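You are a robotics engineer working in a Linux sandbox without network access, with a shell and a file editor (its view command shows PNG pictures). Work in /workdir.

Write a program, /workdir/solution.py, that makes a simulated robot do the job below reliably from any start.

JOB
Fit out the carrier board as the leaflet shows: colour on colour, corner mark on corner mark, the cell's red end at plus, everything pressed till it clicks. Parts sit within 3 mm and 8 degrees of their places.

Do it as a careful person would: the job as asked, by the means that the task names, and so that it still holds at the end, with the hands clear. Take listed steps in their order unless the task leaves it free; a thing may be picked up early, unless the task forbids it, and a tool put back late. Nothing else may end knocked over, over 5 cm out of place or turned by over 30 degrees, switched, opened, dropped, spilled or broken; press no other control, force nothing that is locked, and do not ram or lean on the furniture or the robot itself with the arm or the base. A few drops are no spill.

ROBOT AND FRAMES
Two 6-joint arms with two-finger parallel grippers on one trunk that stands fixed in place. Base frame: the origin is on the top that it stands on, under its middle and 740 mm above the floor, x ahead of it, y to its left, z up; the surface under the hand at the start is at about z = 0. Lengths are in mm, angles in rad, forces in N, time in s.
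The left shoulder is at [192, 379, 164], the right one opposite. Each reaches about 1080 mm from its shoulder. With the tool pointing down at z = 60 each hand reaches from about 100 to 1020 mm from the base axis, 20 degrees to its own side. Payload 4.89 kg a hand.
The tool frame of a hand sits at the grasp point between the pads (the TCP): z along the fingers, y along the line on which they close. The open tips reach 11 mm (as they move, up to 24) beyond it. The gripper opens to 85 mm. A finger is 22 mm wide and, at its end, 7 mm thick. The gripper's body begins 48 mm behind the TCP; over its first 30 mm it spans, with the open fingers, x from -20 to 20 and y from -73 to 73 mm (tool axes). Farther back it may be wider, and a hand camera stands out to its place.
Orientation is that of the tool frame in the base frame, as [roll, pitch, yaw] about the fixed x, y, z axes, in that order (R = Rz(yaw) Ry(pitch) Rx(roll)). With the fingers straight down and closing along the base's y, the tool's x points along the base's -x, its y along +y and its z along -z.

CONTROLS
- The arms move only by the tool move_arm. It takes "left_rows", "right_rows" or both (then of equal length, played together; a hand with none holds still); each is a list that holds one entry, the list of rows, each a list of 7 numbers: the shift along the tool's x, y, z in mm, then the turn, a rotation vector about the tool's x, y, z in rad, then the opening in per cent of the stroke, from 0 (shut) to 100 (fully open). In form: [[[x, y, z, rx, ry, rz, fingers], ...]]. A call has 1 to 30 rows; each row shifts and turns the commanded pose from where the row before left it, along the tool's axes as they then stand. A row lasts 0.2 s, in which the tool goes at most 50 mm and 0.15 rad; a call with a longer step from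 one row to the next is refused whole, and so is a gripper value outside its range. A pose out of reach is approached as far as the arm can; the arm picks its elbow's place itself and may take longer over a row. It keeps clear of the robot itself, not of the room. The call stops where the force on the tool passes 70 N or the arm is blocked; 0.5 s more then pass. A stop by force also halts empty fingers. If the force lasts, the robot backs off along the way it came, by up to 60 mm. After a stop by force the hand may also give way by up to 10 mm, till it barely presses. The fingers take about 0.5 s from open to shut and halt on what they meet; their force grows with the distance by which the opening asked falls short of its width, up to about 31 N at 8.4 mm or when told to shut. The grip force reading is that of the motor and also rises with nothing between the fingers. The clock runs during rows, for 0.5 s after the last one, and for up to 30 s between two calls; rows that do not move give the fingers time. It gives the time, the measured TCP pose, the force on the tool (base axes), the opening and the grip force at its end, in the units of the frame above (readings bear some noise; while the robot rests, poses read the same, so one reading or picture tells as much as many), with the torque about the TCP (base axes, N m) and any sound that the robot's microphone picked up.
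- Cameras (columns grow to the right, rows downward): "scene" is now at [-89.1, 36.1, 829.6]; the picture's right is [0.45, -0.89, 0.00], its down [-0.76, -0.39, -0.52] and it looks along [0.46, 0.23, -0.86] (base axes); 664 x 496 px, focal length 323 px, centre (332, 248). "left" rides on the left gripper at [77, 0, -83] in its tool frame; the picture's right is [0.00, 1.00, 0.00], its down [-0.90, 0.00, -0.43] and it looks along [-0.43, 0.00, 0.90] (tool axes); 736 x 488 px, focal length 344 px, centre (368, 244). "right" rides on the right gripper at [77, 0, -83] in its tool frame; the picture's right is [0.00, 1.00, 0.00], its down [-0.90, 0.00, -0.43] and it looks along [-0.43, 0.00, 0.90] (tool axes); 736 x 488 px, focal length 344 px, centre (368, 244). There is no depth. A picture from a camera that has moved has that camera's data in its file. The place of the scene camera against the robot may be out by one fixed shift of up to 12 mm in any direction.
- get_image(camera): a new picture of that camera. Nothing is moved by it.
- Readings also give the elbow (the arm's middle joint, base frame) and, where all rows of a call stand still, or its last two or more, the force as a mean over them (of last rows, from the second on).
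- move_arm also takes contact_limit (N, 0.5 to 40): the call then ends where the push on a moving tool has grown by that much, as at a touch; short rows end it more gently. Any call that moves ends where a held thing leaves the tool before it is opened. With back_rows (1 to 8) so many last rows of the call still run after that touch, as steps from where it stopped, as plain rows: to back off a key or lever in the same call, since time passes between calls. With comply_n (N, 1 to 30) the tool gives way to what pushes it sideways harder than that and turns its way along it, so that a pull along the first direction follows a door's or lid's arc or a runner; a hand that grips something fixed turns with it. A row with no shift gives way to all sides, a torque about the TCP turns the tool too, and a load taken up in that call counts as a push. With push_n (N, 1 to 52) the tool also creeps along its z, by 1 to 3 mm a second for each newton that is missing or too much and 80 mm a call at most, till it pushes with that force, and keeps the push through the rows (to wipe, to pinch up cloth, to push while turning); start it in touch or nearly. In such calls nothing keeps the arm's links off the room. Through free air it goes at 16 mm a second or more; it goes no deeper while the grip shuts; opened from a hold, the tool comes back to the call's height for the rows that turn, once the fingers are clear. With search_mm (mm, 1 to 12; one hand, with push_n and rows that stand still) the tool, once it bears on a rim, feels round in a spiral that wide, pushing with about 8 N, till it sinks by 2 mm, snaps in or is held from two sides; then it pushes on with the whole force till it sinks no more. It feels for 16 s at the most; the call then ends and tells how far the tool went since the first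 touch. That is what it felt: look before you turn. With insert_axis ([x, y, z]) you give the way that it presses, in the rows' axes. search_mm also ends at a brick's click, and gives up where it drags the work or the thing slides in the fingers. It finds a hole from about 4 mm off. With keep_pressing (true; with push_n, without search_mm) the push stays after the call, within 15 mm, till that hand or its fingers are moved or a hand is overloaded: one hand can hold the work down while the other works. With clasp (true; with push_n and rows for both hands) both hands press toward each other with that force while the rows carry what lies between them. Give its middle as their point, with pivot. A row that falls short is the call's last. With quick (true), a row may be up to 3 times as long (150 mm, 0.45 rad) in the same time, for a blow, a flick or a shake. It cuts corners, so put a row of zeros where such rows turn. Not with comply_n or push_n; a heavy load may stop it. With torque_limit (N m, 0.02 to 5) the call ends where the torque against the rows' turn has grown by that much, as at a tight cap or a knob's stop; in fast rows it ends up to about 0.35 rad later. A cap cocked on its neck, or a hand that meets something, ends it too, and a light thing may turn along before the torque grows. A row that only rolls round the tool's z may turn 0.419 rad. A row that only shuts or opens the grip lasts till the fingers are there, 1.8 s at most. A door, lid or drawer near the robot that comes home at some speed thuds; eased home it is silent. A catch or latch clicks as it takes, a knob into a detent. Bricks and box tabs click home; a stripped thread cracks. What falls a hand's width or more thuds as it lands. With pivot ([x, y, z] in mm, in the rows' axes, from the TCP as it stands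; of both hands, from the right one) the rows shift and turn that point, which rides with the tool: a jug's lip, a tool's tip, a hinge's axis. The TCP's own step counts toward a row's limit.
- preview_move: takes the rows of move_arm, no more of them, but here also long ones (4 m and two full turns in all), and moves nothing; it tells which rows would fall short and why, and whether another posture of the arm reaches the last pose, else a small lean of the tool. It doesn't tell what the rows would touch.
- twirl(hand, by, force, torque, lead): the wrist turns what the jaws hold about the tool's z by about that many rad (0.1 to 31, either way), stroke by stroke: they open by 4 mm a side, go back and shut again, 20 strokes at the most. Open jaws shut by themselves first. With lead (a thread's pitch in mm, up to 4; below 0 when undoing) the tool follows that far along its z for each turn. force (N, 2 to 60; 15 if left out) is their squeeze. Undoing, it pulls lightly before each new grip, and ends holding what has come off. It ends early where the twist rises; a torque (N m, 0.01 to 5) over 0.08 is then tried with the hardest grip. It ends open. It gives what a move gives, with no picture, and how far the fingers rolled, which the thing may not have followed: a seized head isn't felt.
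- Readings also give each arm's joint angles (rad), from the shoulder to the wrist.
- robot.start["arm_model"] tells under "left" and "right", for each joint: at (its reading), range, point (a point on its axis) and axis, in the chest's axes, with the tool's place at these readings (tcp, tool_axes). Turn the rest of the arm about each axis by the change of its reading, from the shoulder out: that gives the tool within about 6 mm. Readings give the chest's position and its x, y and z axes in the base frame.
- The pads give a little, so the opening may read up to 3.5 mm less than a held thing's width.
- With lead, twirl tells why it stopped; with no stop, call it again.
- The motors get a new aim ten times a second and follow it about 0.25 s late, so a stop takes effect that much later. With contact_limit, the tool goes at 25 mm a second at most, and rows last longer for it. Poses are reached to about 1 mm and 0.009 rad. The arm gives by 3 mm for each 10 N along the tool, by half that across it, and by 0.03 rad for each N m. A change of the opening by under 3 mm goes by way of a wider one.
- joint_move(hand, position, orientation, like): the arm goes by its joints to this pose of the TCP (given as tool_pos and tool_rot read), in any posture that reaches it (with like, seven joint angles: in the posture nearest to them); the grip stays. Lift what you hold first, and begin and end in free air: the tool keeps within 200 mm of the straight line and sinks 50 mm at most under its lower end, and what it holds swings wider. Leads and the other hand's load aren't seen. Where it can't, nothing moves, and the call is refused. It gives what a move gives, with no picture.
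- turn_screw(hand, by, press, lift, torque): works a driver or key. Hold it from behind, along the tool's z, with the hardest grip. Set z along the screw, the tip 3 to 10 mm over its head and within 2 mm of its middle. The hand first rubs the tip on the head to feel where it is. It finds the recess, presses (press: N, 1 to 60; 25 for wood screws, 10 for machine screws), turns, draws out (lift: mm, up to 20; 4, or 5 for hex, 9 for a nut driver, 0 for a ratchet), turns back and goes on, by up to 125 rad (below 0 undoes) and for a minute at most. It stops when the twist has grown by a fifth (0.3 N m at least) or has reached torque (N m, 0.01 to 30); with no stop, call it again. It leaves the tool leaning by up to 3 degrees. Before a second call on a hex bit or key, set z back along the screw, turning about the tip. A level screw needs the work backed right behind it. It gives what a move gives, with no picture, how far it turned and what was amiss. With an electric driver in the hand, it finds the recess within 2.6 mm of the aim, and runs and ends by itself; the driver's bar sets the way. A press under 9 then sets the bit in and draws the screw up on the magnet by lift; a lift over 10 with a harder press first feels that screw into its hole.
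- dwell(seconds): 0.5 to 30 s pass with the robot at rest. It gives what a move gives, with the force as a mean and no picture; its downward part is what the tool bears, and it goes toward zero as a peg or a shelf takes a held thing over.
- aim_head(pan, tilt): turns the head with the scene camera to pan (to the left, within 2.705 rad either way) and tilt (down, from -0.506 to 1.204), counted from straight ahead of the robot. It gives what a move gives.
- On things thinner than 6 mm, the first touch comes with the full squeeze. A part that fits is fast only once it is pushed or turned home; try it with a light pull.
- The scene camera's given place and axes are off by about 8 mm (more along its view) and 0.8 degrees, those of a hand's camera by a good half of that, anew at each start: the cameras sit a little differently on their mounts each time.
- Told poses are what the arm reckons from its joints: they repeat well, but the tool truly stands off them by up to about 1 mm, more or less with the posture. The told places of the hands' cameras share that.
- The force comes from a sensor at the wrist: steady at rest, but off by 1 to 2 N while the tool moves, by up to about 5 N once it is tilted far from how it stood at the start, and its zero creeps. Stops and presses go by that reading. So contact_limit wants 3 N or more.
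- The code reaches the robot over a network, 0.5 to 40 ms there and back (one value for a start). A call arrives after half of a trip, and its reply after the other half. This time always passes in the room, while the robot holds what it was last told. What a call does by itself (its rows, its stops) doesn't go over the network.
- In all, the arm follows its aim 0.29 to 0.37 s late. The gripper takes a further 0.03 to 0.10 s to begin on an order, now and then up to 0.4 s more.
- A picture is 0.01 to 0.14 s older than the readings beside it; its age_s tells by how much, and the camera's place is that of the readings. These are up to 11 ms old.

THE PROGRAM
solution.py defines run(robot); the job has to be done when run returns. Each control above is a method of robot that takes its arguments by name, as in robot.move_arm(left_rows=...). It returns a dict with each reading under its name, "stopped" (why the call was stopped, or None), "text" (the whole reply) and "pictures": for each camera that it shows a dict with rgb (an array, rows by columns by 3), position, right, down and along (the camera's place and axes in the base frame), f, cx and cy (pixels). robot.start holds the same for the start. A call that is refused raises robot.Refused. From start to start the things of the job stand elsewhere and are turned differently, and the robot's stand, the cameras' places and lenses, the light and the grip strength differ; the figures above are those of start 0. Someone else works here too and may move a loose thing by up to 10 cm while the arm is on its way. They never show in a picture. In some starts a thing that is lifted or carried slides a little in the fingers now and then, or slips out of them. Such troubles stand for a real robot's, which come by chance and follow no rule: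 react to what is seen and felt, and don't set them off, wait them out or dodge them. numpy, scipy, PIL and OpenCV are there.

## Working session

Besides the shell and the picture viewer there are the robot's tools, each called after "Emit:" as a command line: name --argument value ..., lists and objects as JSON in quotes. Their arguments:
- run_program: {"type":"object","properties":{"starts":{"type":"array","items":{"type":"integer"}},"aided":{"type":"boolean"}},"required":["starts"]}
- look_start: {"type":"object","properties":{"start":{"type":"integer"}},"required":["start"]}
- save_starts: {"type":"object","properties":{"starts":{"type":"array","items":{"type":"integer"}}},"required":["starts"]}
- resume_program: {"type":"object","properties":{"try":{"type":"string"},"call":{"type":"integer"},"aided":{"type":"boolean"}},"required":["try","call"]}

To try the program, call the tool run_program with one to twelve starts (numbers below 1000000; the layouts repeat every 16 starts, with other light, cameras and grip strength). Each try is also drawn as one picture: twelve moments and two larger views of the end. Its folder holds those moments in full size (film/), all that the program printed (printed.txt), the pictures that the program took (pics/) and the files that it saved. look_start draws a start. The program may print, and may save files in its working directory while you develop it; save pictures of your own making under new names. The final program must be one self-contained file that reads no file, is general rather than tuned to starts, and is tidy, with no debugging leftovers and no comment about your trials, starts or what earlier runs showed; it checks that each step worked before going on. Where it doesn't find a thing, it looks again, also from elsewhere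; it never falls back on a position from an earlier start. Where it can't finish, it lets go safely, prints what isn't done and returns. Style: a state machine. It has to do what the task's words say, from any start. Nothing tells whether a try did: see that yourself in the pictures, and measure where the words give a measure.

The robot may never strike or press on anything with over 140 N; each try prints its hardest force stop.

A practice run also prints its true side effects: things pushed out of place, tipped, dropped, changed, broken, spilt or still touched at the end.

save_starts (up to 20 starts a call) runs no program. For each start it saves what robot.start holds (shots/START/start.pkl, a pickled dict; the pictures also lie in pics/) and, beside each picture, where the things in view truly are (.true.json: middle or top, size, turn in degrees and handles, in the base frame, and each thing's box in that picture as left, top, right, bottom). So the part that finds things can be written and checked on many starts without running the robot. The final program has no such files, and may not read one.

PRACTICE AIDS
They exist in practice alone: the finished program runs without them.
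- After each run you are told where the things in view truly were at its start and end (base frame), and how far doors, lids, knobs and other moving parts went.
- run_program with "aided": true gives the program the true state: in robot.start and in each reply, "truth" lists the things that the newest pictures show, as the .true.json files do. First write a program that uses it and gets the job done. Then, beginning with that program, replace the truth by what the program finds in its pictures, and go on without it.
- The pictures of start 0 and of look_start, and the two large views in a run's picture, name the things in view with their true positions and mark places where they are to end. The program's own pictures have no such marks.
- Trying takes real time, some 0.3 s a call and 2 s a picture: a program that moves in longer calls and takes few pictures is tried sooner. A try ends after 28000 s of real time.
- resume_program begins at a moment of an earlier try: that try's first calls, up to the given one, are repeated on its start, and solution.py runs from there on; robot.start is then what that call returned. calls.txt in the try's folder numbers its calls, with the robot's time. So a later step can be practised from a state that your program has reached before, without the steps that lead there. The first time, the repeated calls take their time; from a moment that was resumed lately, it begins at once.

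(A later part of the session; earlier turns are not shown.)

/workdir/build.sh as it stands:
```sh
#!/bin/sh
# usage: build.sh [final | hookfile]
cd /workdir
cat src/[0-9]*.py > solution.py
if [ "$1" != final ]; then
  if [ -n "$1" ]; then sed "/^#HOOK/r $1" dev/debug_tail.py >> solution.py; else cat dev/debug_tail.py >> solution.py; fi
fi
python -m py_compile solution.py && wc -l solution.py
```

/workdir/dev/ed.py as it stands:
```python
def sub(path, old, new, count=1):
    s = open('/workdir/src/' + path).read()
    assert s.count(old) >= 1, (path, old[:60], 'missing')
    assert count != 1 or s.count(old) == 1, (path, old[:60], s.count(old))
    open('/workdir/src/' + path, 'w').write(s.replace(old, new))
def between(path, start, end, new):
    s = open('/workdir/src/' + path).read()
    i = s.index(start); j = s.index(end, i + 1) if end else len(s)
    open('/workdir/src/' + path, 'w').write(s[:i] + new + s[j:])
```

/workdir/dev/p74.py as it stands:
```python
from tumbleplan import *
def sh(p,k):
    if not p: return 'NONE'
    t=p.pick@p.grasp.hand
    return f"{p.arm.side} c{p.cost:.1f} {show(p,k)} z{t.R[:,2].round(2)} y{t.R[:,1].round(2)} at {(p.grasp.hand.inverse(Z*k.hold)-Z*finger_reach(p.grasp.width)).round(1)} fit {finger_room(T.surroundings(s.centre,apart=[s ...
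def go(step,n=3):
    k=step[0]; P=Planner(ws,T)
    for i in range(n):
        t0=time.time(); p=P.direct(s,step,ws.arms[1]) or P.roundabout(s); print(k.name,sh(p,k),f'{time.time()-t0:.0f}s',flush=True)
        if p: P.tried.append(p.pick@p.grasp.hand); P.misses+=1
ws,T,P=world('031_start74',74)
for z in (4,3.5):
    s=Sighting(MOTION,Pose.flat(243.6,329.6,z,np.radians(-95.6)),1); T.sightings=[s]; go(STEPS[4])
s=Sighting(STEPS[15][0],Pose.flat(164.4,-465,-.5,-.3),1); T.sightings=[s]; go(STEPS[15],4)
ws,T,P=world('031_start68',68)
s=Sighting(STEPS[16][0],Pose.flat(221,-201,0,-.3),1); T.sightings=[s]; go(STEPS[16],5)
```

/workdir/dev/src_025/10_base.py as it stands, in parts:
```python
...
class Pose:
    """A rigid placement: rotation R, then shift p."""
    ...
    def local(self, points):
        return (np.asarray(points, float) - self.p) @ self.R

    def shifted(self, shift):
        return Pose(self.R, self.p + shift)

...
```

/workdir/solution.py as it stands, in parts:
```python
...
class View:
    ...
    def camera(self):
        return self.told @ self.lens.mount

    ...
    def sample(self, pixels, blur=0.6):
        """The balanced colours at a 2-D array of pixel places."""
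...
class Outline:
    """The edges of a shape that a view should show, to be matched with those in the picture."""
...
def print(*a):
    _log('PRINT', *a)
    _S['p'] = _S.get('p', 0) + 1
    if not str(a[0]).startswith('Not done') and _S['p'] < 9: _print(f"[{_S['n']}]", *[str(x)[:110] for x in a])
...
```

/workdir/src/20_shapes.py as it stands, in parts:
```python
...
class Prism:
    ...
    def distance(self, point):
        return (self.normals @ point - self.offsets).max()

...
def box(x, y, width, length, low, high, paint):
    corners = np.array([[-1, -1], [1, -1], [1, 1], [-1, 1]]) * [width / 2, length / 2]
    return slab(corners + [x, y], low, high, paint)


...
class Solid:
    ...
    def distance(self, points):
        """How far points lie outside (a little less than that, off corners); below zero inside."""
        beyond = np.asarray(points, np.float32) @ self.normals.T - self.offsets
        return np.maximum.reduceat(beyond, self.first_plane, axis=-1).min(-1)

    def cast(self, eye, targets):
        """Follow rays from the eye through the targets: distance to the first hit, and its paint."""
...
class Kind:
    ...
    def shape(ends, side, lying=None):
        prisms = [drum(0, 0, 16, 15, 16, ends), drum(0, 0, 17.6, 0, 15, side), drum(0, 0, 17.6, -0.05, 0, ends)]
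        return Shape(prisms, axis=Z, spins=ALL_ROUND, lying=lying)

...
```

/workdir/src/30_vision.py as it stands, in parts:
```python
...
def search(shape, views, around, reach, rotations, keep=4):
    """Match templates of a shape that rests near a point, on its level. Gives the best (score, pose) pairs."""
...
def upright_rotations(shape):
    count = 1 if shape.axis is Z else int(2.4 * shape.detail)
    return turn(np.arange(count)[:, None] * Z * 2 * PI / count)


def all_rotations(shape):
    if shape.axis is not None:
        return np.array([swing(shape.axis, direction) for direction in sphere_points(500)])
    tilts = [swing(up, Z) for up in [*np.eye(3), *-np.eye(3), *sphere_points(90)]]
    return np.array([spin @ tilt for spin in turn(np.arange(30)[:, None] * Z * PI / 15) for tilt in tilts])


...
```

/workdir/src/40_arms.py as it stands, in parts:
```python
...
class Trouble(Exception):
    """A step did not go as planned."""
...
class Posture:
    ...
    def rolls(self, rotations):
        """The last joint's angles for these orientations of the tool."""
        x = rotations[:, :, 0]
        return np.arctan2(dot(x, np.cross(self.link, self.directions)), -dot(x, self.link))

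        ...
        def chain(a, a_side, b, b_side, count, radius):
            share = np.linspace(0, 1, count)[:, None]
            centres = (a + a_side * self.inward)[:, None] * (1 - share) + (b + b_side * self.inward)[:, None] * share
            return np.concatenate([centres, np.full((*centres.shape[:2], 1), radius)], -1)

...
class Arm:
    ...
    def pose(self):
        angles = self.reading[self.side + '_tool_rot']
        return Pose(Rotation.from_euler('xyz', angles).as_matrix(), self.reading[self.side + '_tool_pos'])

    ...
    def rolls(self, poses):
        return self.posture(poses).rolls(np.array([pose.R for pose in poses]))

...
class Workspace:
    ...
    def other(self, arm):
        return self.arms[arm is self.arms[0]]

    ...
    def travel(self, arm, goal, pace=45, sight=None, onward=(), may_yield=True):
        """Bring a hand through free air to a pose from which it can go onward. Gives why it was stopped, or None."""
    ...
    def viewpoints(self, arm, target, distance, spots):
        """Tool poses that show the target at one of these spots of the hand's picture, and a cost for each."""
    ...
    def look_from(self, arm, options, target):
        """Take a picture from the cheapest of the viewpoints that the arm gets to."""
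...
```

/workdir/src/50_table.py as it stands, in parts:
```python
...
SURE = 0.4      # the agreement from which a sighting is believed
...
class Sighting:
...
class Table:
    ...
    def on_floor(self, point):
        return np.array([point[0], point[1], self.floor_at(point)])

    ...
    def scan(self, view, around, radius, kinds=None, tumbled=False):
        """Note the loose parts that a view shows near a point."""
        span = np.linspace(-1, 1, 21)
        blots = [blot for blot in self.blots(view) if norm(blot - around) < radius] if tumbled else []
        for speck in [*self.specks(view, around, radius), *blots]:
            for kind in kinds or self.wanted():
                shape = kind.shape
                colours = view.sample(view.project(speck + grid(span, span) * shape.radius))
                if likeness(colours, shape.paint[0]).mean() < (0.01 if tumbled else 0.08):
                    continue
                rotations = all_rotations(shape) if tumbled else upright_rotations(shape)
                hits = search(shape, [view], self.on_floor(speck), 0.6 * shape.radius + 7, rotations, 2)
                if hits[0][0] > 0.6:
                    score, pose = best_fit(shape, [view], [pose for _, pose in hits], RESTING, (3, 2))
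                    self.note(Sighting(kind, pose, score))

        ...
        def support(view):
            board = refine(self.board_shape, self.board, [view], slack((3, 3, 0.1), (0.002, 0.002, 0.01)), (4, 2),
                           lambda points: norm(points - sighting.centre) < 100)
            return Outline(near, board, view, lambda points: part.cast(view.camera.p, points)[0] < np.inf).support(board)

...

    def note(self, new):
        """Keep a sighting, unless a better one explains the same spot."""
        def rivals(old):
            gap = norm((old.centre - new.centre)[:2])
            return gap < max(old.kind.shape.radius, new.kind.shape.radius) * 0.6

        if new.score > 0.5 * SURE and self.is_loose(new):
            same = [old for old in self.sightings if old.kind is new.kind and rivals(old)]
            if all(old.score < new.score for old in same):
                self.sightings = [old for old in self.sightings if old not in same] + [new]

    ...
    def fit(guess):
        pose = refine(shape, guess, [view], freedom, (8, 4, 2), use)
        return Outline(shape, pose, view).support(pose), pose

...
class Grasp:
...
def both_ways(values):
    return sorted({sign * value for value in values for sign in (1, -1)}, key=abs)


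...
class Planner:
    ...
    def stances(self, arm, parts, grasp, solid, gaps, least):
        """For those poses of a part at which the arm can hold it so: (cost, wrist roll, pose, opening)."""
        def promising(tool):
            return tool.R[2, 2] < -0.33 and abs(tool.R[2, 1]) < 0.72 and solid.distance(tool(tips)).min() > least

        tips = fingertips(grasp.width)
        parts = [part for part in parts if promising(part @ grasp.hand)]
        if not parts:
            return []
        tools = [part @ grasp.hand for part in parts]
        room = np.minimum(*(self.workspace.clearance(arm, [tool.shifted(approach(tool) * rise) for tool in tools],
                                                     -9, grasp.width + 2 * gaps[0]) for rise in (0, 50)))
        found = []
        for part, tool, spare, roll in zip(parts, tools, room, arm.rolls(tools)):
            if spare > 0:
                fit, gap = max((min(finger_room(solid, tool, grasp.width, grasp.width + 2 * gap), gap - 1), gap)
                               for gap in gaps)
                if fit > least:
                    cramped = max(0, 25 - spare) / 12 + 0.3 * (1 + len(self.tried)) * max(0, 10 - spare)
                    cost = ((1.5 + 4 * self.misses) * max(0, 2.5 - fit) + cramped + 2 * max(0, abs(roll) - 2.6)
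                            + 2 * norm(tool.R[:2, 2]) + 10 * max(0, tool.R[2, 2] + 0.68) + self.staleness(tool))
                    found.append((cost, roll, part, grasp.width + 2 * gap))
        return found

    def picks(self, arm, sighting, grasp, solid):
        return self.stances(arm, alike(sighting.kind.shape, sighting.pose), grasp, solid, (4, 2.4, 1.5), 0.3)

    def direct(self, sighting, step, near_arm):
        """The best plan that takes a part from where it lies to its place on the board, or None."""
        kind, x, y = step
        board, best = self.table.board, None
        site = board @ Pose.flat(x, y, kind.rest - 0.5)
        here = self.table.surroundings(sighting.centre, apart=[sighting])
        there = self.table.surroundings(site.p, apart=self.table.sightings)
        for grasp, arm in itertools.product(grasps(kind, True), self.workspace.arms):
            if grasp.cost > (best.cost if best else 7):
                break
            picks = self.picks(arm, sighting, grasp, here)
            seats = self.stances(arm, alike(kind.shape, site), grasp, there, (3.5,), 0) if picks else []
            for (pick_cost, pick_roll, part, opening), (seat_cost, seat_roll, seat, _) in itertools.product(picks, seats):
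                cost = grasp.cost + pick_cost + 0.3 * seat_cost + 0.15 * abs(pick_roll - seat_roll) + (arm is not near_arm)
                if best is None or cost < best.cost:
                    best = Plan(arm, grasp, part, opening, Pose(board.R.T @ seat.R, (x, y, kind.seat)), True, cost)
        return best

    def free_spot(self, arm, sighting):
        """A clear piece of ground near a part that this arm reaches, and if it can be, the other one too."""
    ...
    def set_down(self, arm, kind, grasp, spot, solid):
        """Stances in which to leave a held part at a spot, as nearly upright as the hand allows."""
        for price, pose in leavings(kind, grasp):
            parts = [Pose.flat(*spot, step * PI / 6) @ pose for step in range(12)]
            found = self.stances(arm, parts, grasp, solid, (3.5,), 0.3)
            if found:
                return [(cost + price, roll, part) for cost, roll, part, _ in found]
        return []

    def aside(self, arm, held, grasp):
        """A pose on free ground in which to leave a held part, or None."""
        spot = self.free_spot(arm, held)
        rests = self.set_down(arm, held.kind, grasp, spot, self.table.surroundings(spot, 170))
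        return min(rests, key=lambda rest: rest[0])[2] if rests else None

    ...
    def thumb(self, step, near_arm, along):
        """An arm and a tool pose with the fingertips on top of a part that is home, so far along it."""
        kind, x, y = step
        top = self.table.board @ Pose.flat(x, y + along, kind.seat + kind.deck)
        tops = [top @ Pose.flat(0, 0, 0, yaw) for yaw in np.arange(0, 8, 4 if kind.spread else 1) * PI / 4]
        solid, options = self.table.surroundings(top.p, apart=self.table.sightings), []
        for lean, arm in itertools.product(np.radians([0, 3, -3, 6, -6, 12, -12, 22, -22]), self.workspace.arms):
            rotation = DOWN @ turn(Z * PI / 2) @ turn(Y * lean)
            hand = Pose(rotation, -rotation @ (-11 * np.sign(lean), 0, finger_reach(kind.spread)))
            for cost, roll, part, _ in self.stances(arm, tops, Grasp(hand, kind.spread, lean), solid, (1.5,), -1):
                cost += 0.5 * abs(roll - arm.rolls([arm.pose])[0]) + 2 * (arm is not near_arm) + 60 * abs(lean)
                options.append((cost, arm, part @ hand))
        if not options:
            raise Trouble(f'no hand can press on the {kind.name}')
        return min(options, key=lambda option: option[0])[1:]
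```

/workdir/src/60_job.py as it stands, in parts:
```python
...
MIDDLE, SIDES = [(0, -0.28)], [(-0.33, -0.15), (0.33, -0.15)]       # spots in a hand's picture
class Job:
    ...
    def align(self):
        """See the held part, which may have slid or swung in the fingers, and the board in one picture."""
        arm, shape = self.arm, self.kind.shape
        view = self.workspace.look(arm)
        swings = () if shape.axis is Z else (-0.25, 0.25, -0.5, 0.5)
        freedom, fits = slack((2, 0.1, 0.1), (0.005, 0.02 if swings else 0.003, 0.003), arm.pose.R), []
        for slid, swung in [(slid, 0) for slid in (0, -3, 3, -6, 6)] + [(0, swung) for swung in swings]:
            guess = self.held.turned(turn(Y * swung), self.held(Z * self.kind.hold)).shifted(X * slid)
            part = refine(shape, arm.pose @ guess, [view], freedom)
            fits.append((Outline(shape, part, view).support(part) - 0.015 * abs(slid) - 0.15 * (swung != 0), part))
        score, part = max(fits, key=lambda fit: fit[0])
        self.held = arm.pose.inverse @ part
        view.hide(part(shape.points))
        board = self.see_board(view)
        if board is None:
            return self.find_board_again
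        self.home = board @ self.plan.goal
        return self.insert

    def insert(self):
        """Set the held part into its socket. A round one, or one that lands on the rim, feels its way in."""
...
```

```bash
cd /workdir; python - <<'EOF'
import sys; sys.path.insert(0,'dev')
from ed import sub, between
sub('50_table.py',"""                rotations = all_rotations(shape) if tumbled else upright_rotations(shape)
                hits = search(shape, [view], self.on_floor(speck), 0.6 * shape.radius + 7, rotations, 2)
""","""                rotations, keep = (all_rotations(shape), 6) if tumbled else (upright_rotations(shape), 2)
                hits = search(shape, [view], self.on_floor(speck), 0.6 * shape.radius + 7, rotations, keep)
""")
EOF
cat src/10_base.py; sed -n '1,160p;232,330p' src/20_shapes.py
```

```text
"""Fit out the carrier board as its leaflet shows.

The file has five layers: shapes of the things, vision (finding those shapes in pictures), the arms
(kinematics, clearance, paths), grasp planning, and the state machine that does the job.
Lengths are in mm, angles in rad, forces in N.
"""
import functools
import itertools
from dataclasses import dataclass, field

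import cv2
import numpy as np
from numpy.lib.stride_tricks import sliding_window_view
from scipy.optimize import least_squares
from scipy.spatial.transform import Rotation

PI = np.pi
X, Y, Z = np.eye(3)


# ---------------------------------------------------------------------------------------------
# Geometry
# ---------------------------------------------------------------------------------------------

def norm(v):
    return np.linalg.norm(v, axis=-1)


def unit(v):
    return v / np.maximum(norm(v), 1e-9)[..., None]


def dot(a, b):
    return (a * b).sum(-1)


def wrap(angle):
    return (angle + PI) % (2 * PI) - PI


def turn(rotvec):
    return Rotation.from_rotvec(rotvec).as_matrix()


def rotvec(matrix):
    return Rotation.from_matrix(matrix).as_rotvec()


def swing(a, b):
    """The smallest rotation that takes unit vector a to unit vector b."""
    axis = np.cross(a, b)
    angle = np.arctan2(norm(axis), a @ b)
    if norm(axis) < 1e-6:
        axis = np.cross(a, Y if abs(a[1]) < 0.9 else X)
    return turn(unit(axis) * angle)


def sphere_points(count):
    """Unit vectors spread evenly over the sphere."""
    index = np.arange(count)
    z = 1 - (2 * index + 1) / count
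    angle = index * PI * (3 - 5 ** 0.5)
    return np.column_stack([np.sqrt(1 - z * z) * np.cos(angle), np.sqrt(1 - z * z) * np.sin(angle), z])


def grid(xs, ys, z=0.0):
    """Points on a level grid, as rows (y) by columns (x) by 3."""
    return np.stack(np.broadcast_arrays(np.asarray(xs)[None, :], np.asarray(ys)[:, None], float(z)), -1)


class Pose:
    """A rigid placement: rotation R, then shift p."""

    def __init__(self, R=np.eye(3), p=(0, 0, 0)):
        self.R = np.asarray(R, float)
        self.p = np.asarray(p, float)

    @staticmethod
    def flat(x, y, z, yaw=0.0):
        return Pose(turn(Z * yaw), (x, y, z))

    def __call__(self, points):
        return np.asarray(points, float) @ self.R.T + self.p

    def __matmul__(self, other):
        return Pose(self.R @ other.R, self(other.p))

    def local(self, points):
        return (np.asarray(points, float) - self.p) @ self.R

    def shifted(self, shift):
        return Pose(self.R, self.p + shift)

    def turned(self, rotation, about):
        return Pose(rotation @ self.R, about + rotation @ (self.p - about))

    @property
    def inverse(self):
        return Pose(self.R.T, -self.p @ self.R)

    @property
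    def yaw(self):
        return np.arctan2(self.R[1, 0], self.R[0, 0])

    @property
    def tilt(self):
        return np.arccos(np.clip(self.R[2, 2], -1, 1))


# ---------------------------------------------------------------------------------------------
# Shapes of the things
# ---------------------------------------------------------------------------------------------

# Each paint: its usual colour in a picture, and the least and greatest brightness relative to that.
PAINTS = {
    'teal': ((25, 125, 118), 0.3, 1.9),
    'blue': ((35, 72, 155), 0.25, 1.9),
    'purple': ((92, 45, 140), 0.25, 1.9),
    'red': ((175, 38, 38), 0.25, 1.7),
    'yellow': ((205, 165, 30), 0.25, 1.5),
    'orange': ((210, 102, 42), 0.25, 1.5),
    'green': ((62, 150, 75), 0.2, 1.8),
    'resist': ((35, 105, 58), 0.3, 1.9),
    'black': ((28, 28, 28), 0.0, 2.2),
    'grey': ((112, 112, 116), 0.4, 1.7),
    'silver': ((170, 170, 170), 0.35, 1.5),
    'dull': ((85, 85, 85), 0.25, 1.9),
    'white': ((220, 220, 215), 0.55, 1.2),
    'pale': ((120, 152, 115), 0.5, 1.4),
    'beige': ((180, 170, 152), 0.5, 1.4),
}
PAINT_NAMES = list(PAINTS)
PAINT_RGB = np.array([paint[0] for paint in PAINTS.values()], np.float32)
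BACKGROUND = -1


class Prism:
    """A convex solid between two like rings of corners, anticlockwise as seen from the top one."""

    def __init__(self, bottom, top, paint, smooth=False):
        self.bottom, self.top, self.paint, self.smooth = bottom, top, paint, smooth
        up = unit(top[0] - bottom[0])
        self.normals = np.vstack([unit(np.cross(np.roll(top, -1, 0) - top, up)), up, -up])
        self.offsets = dot(self.normals, np.vstack([top, top[0], bottom[0]]))

    def placed(self, pose):
        return Prism(pose(self.bottom), pose(self.top), self.paint, self.smooth)

    def distance(self, point):
        return (self.normals @ point - self.offsets).max()

    def edges(self):
        """The edges' starts and ends, the normals of their two faces and whether they are sharp."""
        sides, sharp = self.normals[:-2], np.ones(len(self.top), bool)
        up = np.broadcast_to(self.normals[-2], sides.shape)
        groups = [(self.top, np.roll(self.top, -1, 0), sides, up, sharp)]
        if norm(self.top[0] - self.bottom[0]) > 0.2:
            groups += [(self.bottom, np.roll(self.bottom, -1, 0), sides, -up, sharp),
                       (self.bottom, self.top, sides, np.roll(sides, 1, 0), sharp != self.smooth)]
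        return map(np.concatenate, zip(*groups))


def slab(outline, low, high, paint, smooth=False):
    return Prism(*(np.column_stack([outline, np.full(len(outline), z, float)]) for z in (low, high)), paint, smooth)


def box(x, y, width, length, low, high, paint):
    corners = np.array([[-1, -1], [1, -1], [1, 1], [-1, 1]]) * [width / 2, length / 2]
    return slab(corners + [x, y], low, high, paint)


def drum(x, y, diameter, low, high, paint):
    angle = np.arange(20) * PI / 10
    return slab(np.column_stack([np.cos(angle), np.sin(angle)]) * diameter * 0.505 + [x, y], low, high, paint, True)


def corner_mark(x, y, leg, z, paint):
    return slab([[x, y], [x, y - leg], [x + leg, y]], z, z + 0.06, paint)


class Solid:
    """A thing made of prisms."""

    def __init__(self, prisms):
        self.prisms = prisms
        self.paint = np.array([PAINT_NAMES.index(prism.paint) for prism in prisms])
        self.normals = np.vstack([prism.normals for prism in prisms]).astype(np.float32)
        self.offsets = np.concatenate([prism.offsets for prism in prisms]).astype(np.float32)
        self.corners = np.vstack([prism.top for prism in prisms])
        self.first_plane = np.cumsum([0] + [len(prism.offsets) for prism in prisms[:-1]])

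    def placed(self, pose):
        return [prism.placed(pose) for prism in self.prisms]

    def distance(self, points):
        """How far points lie outside (a little less than that, off corners); below zero inside."""
        beyond = np.asarray(points, np.float32) @ self.normals.T - self.offsets
        return np.maximum.reduceat(beyond, self.first_plane, axis=-1).min(-1)

    def cast(self, eye, targets):
        """Follow rays from the eye through the targets: distance to the first hit, and its paint."""
        slope = unit(targets - eye).astype(np.float32) @ self.normals.T
        slope[slope == 0] = 1e-12
        reach = (self.offsets - self.normals @ eye.astype(np.float32)) / slope
        enter = np.maximum.reduceat(np.where(slope < 0, reach, -np.inf), self.first_plane, axis=-1)
        leave = np.minimum.reduceat(np.where(slope > 0, reach, np.inf), self.first_plane, axis=-1)
        enter[(enter > leave) | (leave < 0)] = np.inf
        distance = enter.min(-1)
        return distance, np.where(np.isfinite(distance), self.paint[enter.argmin(-1)], BACKGROUND)


class Shape(Solid):
    """A solid that can be looked for: it has sample points along its edges."""
    SIDES = sphere_points(200)
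    SAMPLES = 80

    def __init__(self, prisms, spacing=1.5, axis=None, detail=20, spins=(0,), lying=None):
        super().__init__(prisms)
        self.axis = axis            # of a round thing, else None
        self.spins = spins          # turns about that axis, or about z, after which it is as good as before
        self.detail = detail        # its radius in pixels when it is searched for
        self.lying = lying or self  # how it looks on its side
        columns = []
        for prism in prisms:
            start, end, face1, face2, sharp = prism.edges()
            counts = np.maximum(1, np.round(norm(end - start) / spacing)).astype(int)
            edge = np.repeat(np.arange(len(counts)), counts)
            share = (np.arange(len(edge)) - (np.cumsum(counts) - counts)[edge] + 0.5) / counts[edge]
            columns.append([start[edge] + (end - start)[edge] * share[:, None], unit(end - start)[edge],
                            face1[edge], face2[edge], sharp[edge]])
        self.points, self.tangents, self.face1, self.face2, self.sharp = map(np.concatenate, zip(*columns))
        self.low, self.high = self.points.min(0), self.points.max(0)
        self.centre = (self.low + self.high) / 2
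        self.radius = norm(self.points - self.centre).max()
        self._templates = {}

    def look(self, rotation):
        return self if abs(rotation[2, 2]) > 0.7 else self.lying

    def visible_edges(self, eye):
        """Edge samples seen from the eye: their indices, a direction across each, the paints on both sides."""
        sight = self.points - eye
        front1, front2 = dot(self.face1, sight) < 0, dot(self.face2, sight) < 0
        index = np.flatnonzero((front1 != front2) | (front1 & front2 & self.sharp))
        index = index[self.cast(eye, self.points[index])[0] > norm(sight[index]) - 0.4]
        across = unit(np.cross(self.tangents[index], sight[index]))
        ahead, behind = (self.cast(eye, self.points[index] + step * across)[1] for step in (0.45, -0.45))
        return index, across, ahead, behind

    def template(self, side):
        """What is seen from one of SIDES: edge points, their tangents, face points, their paints."""
        if side not in self._templates:
            rng = np.random.default_rng(side)
            eye = self.centre + self.SIDES[side] * self.radius * 10
            index, _, ahead, behind = self.visible_edges(eye)
            index = np.resize(rng.permutation(index[ahead != behind]), self.SAMPLES)
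            frame = swing(Z, self.SIDES[side])
            targets = self.centre + rng.uniform(-1, 1, (1500, 2)) @ frame[:, :2].T * self.radius
            distance, paint = self.cast(eye, targets)
            hit = np.flatnonzero(paint != BACKGROUND)
            weight = np.bincount(paint[hit])[paint[hit]] ** -0.5
            hit = rng.choice(hit, self.SAMPLES, p=weight / weight.sum())
            faces = eye + unit(targets[hit] - eye) * distance[hit, None]
            self._templates[side] = self.points[index], self.tangents[index], faces, paint[hit]
        return self._templates[side]


@dataclass(eq=False)
class Kind:
KNOB = knob()
CELL = cell()

# The leaflet's steps in their order: each part with its place on the board.
STEPS = [(DISPLAY, 12, 52), (PROCESSOR, -52, 50), (RADIO, -106, 52),
         (PULSE, 116, 52), (MOTION, 70, 52),
         (BUZZER, 116, -6), (MOTOR, 74, -6), (CLOCK, 30, -6), (CHARGER, -106, -6),
         (TERMINAL, -114, -62), (TERMINAL, -76, -62),
         (KNOB, -32, -62), (KNOB, 6, -62),
         (cap('green'), 120, -62), (cap('blue'), 94, -62), (cap('yellow'), 68, -62), (cap('red'), 42, -62),
         (CELL, -38, -6)]


def socket(kind, x, y):
    """What the bare board has at a part's place."""
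    paint = kind.shape.prisms[0].paint
    width, length, _ = kind.shape.high - kind.shape.low
    if kind is TERMINAL:
        return [box(x, y, 23.5, 12.5, 0, 8, 'green'), box(x, y, 19.5, 8.5, 8, 8.05, 'black')]
    if kind is KNOB:
        return [box(x, y, 12.5, 12.5, 0, 6.3, 'silver'), drum(x, y, 5, 6.3, 18.5, 'silver')]
    if kind is CELL:
        clips = [box(x + dx, y + dy, 7, 2.4, 4, 14.3, 'black') for dx in (-18.5, 18.5) for dy in (-8.6, 8.6)]
        return [box(x, y, 58, 20, 0, 4, 'black'), box(x - 28.2, y, 3, 19, 0, 16, 'black'),
                box(x + 28.2, y, 3, 19, 0, 16, 'red'), *clips]
    if kind.shape.axis is not None:
        return [drum(x, y, 22.6, 0, 0.02, 'white'), drum(x, y, 20.2, 0, 0.04, paint),
                box(x, y, 12, 12, 0, 3.5, 'black'), drum(x, y, 5.2, 3.5, 9, 'white')]
    length = np.ptp(kind.shape.prisms[0].top[:, 1])
    return [box(x, y, width + 6.4, length + 6.4, 0, 0.02, 'white'), box(x, y, width + 4, length + 4, 0, 0.04, paint),
            corner_mark(x - width / 2 - 6.2, y + length / 2 + 6.2, 9.2, 0, 'white'),
            box(x + 3 - width / 2, y, 8, length, 0, 7.5, 'black'),
            box(x - 3 + width / 2, y, 8, length - 5, 0, 7.5, 'black')]


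def board_shape(fitted):
    """The carrier board, its origin in the middle of its top, with the parts of these steps on it."""
    prisms = [box(0, 0, 278, 174, -1.6, 0, 'resist'), box(0, 0, 290, 186, -BOARD_TOP, -10, 'silver')]
    for kind, x, y in STEPS:
        prisms += socket(kind, x, y)
    for kind, x, y in fitted:
        prisms += kind.shape.placed(Pose.flat(x, y, kind.seat))
    return Shape(prisms, spacing=4, detail=50)


def tray_shape():
    """A tray: a floor with rounded corners and a thin rim."""
    angle = np.concatenate([(quarter + np.linspace(0, 1, 4)) * PI / 2 for quarter in range(4)])
    outward = np.column_stack([np.cos(angle), np.sin(angle)])
    hubs = np.repeat([[1, 1], [-1, 1], [-1, -1], [1, -1]], 4, axis=0) * [105, 125]
    outer, inner = hubs + 15 * outward, hubs + 12 * outward
    rim = [slab([outer[i - 1], outer[i], inner[i], inner[i - 1]], 0, 12, 'beige') for i in range(len(outer))]
    return Shape([slab(inner, 0, TRAY_FLOOR, 'beige'), *rim], spacing=6, detail=100)


def leaflet_shape():
    """The leaflet's sloping sheet with its pictures."""
    pictures = [(-100, 52, 112, 65, -0.15, 'resist'), (101, 47, 104, 66, 0, 'resist'), (-152, 218, 80, 46, -0.15, 'resist'),
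                (-50, 216, 84, 46, -0.12, 'pale'), (45, 208, 76, 40, -0.05, 'pale'), (156, 222, 84, 46, -0.12, 'pale'),
                (20, 134, 366, 58, 0, 'pale')]
    prisms = [box(0, 0, width, height, 0, 0.1, paint).placed(Pose.flat(x, y, 0, yaw))
              for x, y, width, height, yaw, paint in pictures]
    sheet = Solid([box(0, 148.5, 420, 297, -1, 0, 'white'), *prisms])
    return Shape(sheet.placed(Pose(turn(X * 1.1), (0, -93, 1))), spacing=8, detail=30)


TRAY_FLOOR = 4.0
TRAY = tray_shape()
LEAFLET = leaflet_shape()
EASEL = slab([[-96, 0], [97, 0], [41, 268]], -210, 210, 'white').placed(Pose(np.column_stack([Y, Z, X])))
# The wall behind the leaflet, allowing for a leaflet that stands a little askew either way.
WALLS = [box(0, 500, 4000, 1000, 0, 2000, 'white').placed(Pose.flat(0, 165, 0, yaw)) for yaw in (-0.07, 0.07)]


def finger_reach(opening):
    """How far the fingertips stand beyond the TCP."""
    return np.sqrt(57.15 ** 2 - (opening / 2 - 5) ** 2) - 32.4


def fingertips(opening):
    """Points along the ends of both fingers, in the tool's frame."""
    return grid([-11, 0, 11], [-opening / 2 - 3, opening / 2 + 3], finger_reach(opening)).reshape(-1, 3)


@functools.lru_cache(maxsize=None)
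def hand_shape(narrow, wide):
    """The room that the hand takes, in the tool's frame, as its fingers move between two openings."""
    tip, prisms = finger_reach(narrow), [drum(0, 0, 84, -150, -78, 'black')]
    for inner, outer, breadth, top, end in ((0, 7, 22, 38, 0), (7, 14.5, 16, 45, 3), (0, 19, 39, 75, 40),
                                            (19, 42, 28, 80, 44)):
        inner, outer = narrow / 2 + inner, wide / 2 + outer
        prisms += [box(0, side * (inner + outer) / 2, breadth, outer - inner, tip - top, tip - end, 'black')
                   for side in (-1, 1)]
    return Shape(prisms, spacing=2.5)
```

```bash
cd /workdir; ./build.sh final; python - <<'EOF'
import ast,re,collections
src=open('solution.py').read(); t=ast.parse(src)
names=collections.Counter(re.findall(r'[A-Za-z_]\w*',re.sub(r'""".*?"""|#[^\n]*','',src,flags=re.S)))
for n in ast.walk(t):
    if isinstance(n,(ast.FunctionDef,ast.ClassDef)) and names[n.name]<2 and not n.name.startswith('__'): print('unused def',n.name)
    if isinstance(n,ast.Attribute) and isinstance(n.ctx,ast.Store) and names[n.attr]<2: print('unused attr',n.attr)
for f in ast.walk(t):
    if isinstance(f,ast.FunctionDef):
        st={x.id for x in ast.walk(f) if isinstance(x,ast.Name) and isinstance(x.ctx,ast.Store)}|{a.arg for a in f.args.args}
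        ld={x.id for x in ast.walk(f) if isinstance(x,ast.Name) and isinstance(x.ctx,ast.Load)}
        u=st-ld-{'_','self'}
        if u: print(f.name,u)
for n in t.body:
    if isinstance(n,ast.Assign):
        for x in ast.walk(n):
            if isinstance(x,ast.Name) and isinstance(x.ctx,ast.Store) and names[x.id]<2: print('unused const',x.id)
for i,l in enumerate(src.split('\n'),1):
    if len(l)>120: print(i,len(l),l.strip()[:130])
EOF
```

```text
2114 solution.py
align {'score'}
398 124 pictures = [(-100, 52, 112, 65, -0.15, 'resist'), (101, 47, 104, 66, 0, 'resist'), (-152, 218, 80, 46, -0.15, 'resist'),
807 121 upper = [chain(shoulder, 0, shoulder, 150, 4, 72), chain(shoulder, UPPER_ARM_SIDE, elbow, UPPER_ARM_SIDE, 9, 56)]
1202 121 return Outline(near, board, view, lambda points: part.cast(view.camera.p, points)[0] < np.inf).support(board)
1212 121 return any(other.kind.shape.radius > sighting.kind.shape.radius and other.score > max(SURE, 0.9 * sighting.score)
1294 121 _, score, _, (column, row) = cv2.minMaxLoc(cv2.matchTemplate(view.sample(seen), drawn, cv2.TM_CCOEFF_NORMED))
1392 122 for frame, lean, offset, depth in itertools.product(frames, np.radians(both_ways(leans)), both_ways(offsets), depths):
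1501 122 for (pick_cost, pick_roll, part, opening), (seat_cost, seat_roll, seat, _) in itertools.product(picks, seats):
1502 123 cost = grasp.cost + pick_cost + 0.3 * seat_cost + 0.15 * abs(pick_roll - seat_roll) + (arm is not near_arm)
1542 122 """The more often the fingers have missed the part, the more it matters that they come from straight above."""
1557 124 picks = [pick for pick in self.picks(arm, sighting, grasp, here) if not best or bound + pick[0] < best.cost]
1559 123 for (pick_cost, pick_roll, part, opening), (rest_cost, rest_roll, rest) in itertools.product(picks, rests):
1719 122 options = [(0.3 * cost + 4 * max([pose.R[:, 1] @ view.camera.R[:, 0] for view in views], default=0), pose)
1854 123 return self.find_bore if self.kind.shape.axis is Z and abs(self.sighting.pose.R[2, 2]) < 0.5 else self.choose_grasp
1883 121 if self.workspace.travel(arm, tool.shifted(way * 45), onward=[tool.shifted(way * rise) for rise in (30, 15, 0)]):
1984 124 view = self.workspace.look_from(self.arm, self.workspace.viewpoints(self.arm, around, distance, MIDDLE), around)
2097 125 goal = self.planner.aside(arm, Sighting(self.kind, arm.pose @ self.held, 1), plan.grasp) if plan.direct else None
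```

```bash
cd /workdir; cat > /tmp/e.py <<'EOF'
import sys; sys.path.insert(0,'dev')
from ed import sub, between
S,A,T,J='20_shapes.py','40_arms.py','50_table.py','60_job.py'
between(S,"    pictures = [(-100, 52","    prisms = [box(0, 0, width, height, 0, 0.1, paint)","""    pictures = [(-100, 52, 112, 65, -0.15, 'resist'), (101, 47, 104, 66, 0, 'resist'), (20, 134, 366, 58, 0, 'pale'),
                (-152, 218, 80, 46, -0.15, 'resist'), (-50, 216, 84, 46, -0.12, 'pale'),
                (45, 208, 76, 40, -0.05, 'pale'), (156, 222, 84, 46, -0.12, 'pale')]
""")
sub(A,"upper = [chain(shoulder, 0, shoulder, 150, 4, 72), chain(","upper = [chain(shoulder, 0, shoulder, 150, 4, 72),\n                 chain(")
sub(T,"""            return Outline(near, board, view, lambda points: part.cast(view.camera.p, points)[0] < np.inf).support(board)
""","""            behind = Outline(near, board, view, lambda points: part.cast(view.camera.p, points)[0] < np.inf)
            return behind.support(board)
""")
between(T,"        return any(other.kind.shape.radius > sighting","    def note(self","""        larger = [other for other in self.sightings if other.kind.shape.radius > sighting.kind.shape.radius]
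        return any(other.score > max(SURE, 0.9 * sighting.score)
                   and other.kind.shape.distance(other.pose.local(sighting.centre)) < 1 for other in larger)

""")
sub(T,"""            _, score, _, (column, row) = cv2.minMaxLoc(cv2.matchTemplate(view.sample(seen), drawn, cv2.TM_CCOEFF_NORMED))
""","""            scores = cv2.matchTemplate(view.sample(seen), drawn, cv2.TM_CCOEFF_NORMED)
            _, score, _, (column, row) = cv2.minMaxLoc(scores)
""")
sub(T,"""    for frame, lean, offset, depth in itertools.product(frames, np.radians(both_ways(leans)), both_ways(offsets), depths):
""","""    leans, offsets = np.radians(both_ways(leans)), both_ways(offsets)
    for frame, lean, offset, depth in itertools.product(frames, leans, offsets, depths):
""")
# stances as a small record
sub(T,"""@dataclass
class Plan:""","""@dataclass
class Stance:
    \"\"\"A pose of a part at which an arm can hold it.\"\"\"
    part: Pose
    roll: float     # of the wrist
    opening: float  # for which the fingers have room there
    cost: float


@dataclass
class Plan:""")
sub(T,'"""For those poses of a part at which the arm can hold it so: (cost, wrist roll, pose, opening)."""','"""Those poses of a part at which the arm can hold it so, with room for the fingers in the solid."""')
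sub(T,"found.append((cost, roll, part, grasp.width + 2 * gap))","found.append(Stance(part, roll, grasp.width + 2 * gap, cost))")
between(T,"            for (pick_cost, pick_roll, part, opening), (seat_cost","        return best\n\n    def free_spot","""            for pick, seat in itertools.product(picks, seats):
                cost = grasp.cost + pick.cost + 0.3 * seat.cost + 0.15 * abs(pick.roll - seat.roll)
                cost += arm is not near_arm
                if best is None or cost < best.cost:
                    goal = Pose(board.R.T @ seat.part.R, (x, y, kind.seat))
                    best = Plan(arm, grasp, pick.part, pick.opening, goal, True, cost)
""")
sub(T,"return [(cost + price, roll, part) for cost, roll, part, _ in found]","return [replace(stance, cost=stance.cost + price) for stance in found]")
sub('10_base.py',"from dataclasses import dataclass, field","from dataclasses import dataclass, field, replace")
sub(T,"return min(rests, key=lambda rest: rest[0])[2] if rests else None","return min(rests, key=lambda rest: rest.cost).part if rests else None")
sub(T,'"""The more often the fingers have missed the part, the more it matters that they come from straight above."""','"""The more often the fingers have missed the part, the more it matters that they come from above."""')
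between(T,"                picks = [pick for pick in self.picks(arm, sighting, grasp, here)","        return best\n\n    def thumb","""                picks = [pick for pick in self.picks(arm, sighting, grasp, here)
                         if not best or bound + pick.cost < best.cost]
                rests = self.set_down(arm, kind, grasp, spot, there) if picks else []
                for pick, rest in itertools.product(picks, rests):
                    cost = base + pick.cost + rest.cost + 0.15 * abs(pick.roll - rest.roll)
                    if best is None or cost < best.cost:
                        best = Plan(arm, grasp, pick.part, pick.opening, rest.part, False, cost)
""")
between(T,"            for cost, roll, part, _ in self.stances(arm, tops","        if not options:\n            raise Trouble(f'no hand","""            for stance in self.stances(arm, tops, Grasp(hand, kind.spread, lean), solid, (1.5,), -1):
                bother = 0.5 * abs(stance.roll - arm.rolls([arm.pose])[0]) + 2 * (arm is not near_arm)
                options.append((stance.cost + bother + 60 * abs(lean), arm, stance.part @ hand))
""")
sub(J,"""                options = [(0.3 * cost + 4 * max([pose.R[:, 1] @ view.camera.R[:, 0] for view in views], default=0), pose)
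""","""                rights = [view.camera.R[:, 0] for view in views]
                options = [(0.3 * cost + 4 * max([pose.R[:, 1] @ right for right in rights], default=0), pose)
""")
sub(J,"""        return self.find_bore if self.kind.shape.axis is Z and abs(self.sighting.pose.R[2, 2]) < 0.5 else self.choose_grasp
""","""        on_its_side = abs(self.sighting.pose.R[2, 2]) < 0.5
        return self.find_bore if self.kind.shape.axis is Z and on_its_side else self.choose_grasp
""")
sub(J,"""        if self.workspace.travel(arm, tool.shifted(way * 45), onward=[tool.shifted(way * rise) for rise in (30, 15, 0)]):
""","""        hover, *descent = (tool.shifted(way * rise) for rise in (45, 30, 15, 0))
        if self.workspace.travel(arm, hover, onward=descent):
""")
sub(J,"""            view = self.workspace.look_from(self.arm, self.workspace.viewpoints(self.arm, around, distance, MIDDLE), around)
""","""            options = self.workspace.viewpoints(self.arm, around, distance, MIDDLE)
            view = self.workspace.look_from(self.arm, options, around)
""")
sub(J,"""            goal = self.planner.aside(arm, Sighting(self.kind, arm.pose @ self.held, 1), plan.grasp) if plan.direct else None
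""","""            part = Sighting(self.kind, arm.pose @ self.held, 1)
            goal = self.planner.aside(arm, part, plan.grasp) if plan.direct else None
""")
sub(J,"""        score, part = max(fits, key=lambda fit: fit[0])
        self.held = arm""","""        _, part = max(fits, key=lambda fit: fit[0])
        self.held = arm""")
EOF
python /tmp/e.py; ./build.sh final; awk 'length>120' solution.py | wc -l; cd dev; python p74.py | cut -c1-100 | awk 'NR%3==1'; cd ..; ./build.sh
```

```text
2136 solution.py
0
motion sensor right c24.8 0(w22 a15 b1.9) z[-0.26  0.03 -0.97] y[-0.1 -1.   0. ] at [ 6.  -0.  -0.5]
motion sensor right c29.8 0(w24 a0 b1.3) z[ 0.  0. -1.] y[-1.   0.1  0. ] at [ 0.   0.  -0.5] fit 0.
yellow cap right c11.3 0(w14 a45 b4.9) z[-0.68  0.21 -0.71] y[0.3  0.96 0.  ] at [-6.4  0.  -2. ] fi
yellow cap right c37.1 5(w14 a60 b4.4) z[-0.83  0.26 -0.5 ] y[0.3  0.96 0.  ] at [-8.  0. -2.] fit 2
red cap right c7.9 D0(w14 a12 b5.2) z[-0.21  0.01 -0.98] y[0.04 1.   0.  ] at [-6.   0.  -2.5] fit 2
2226 solution.py
```

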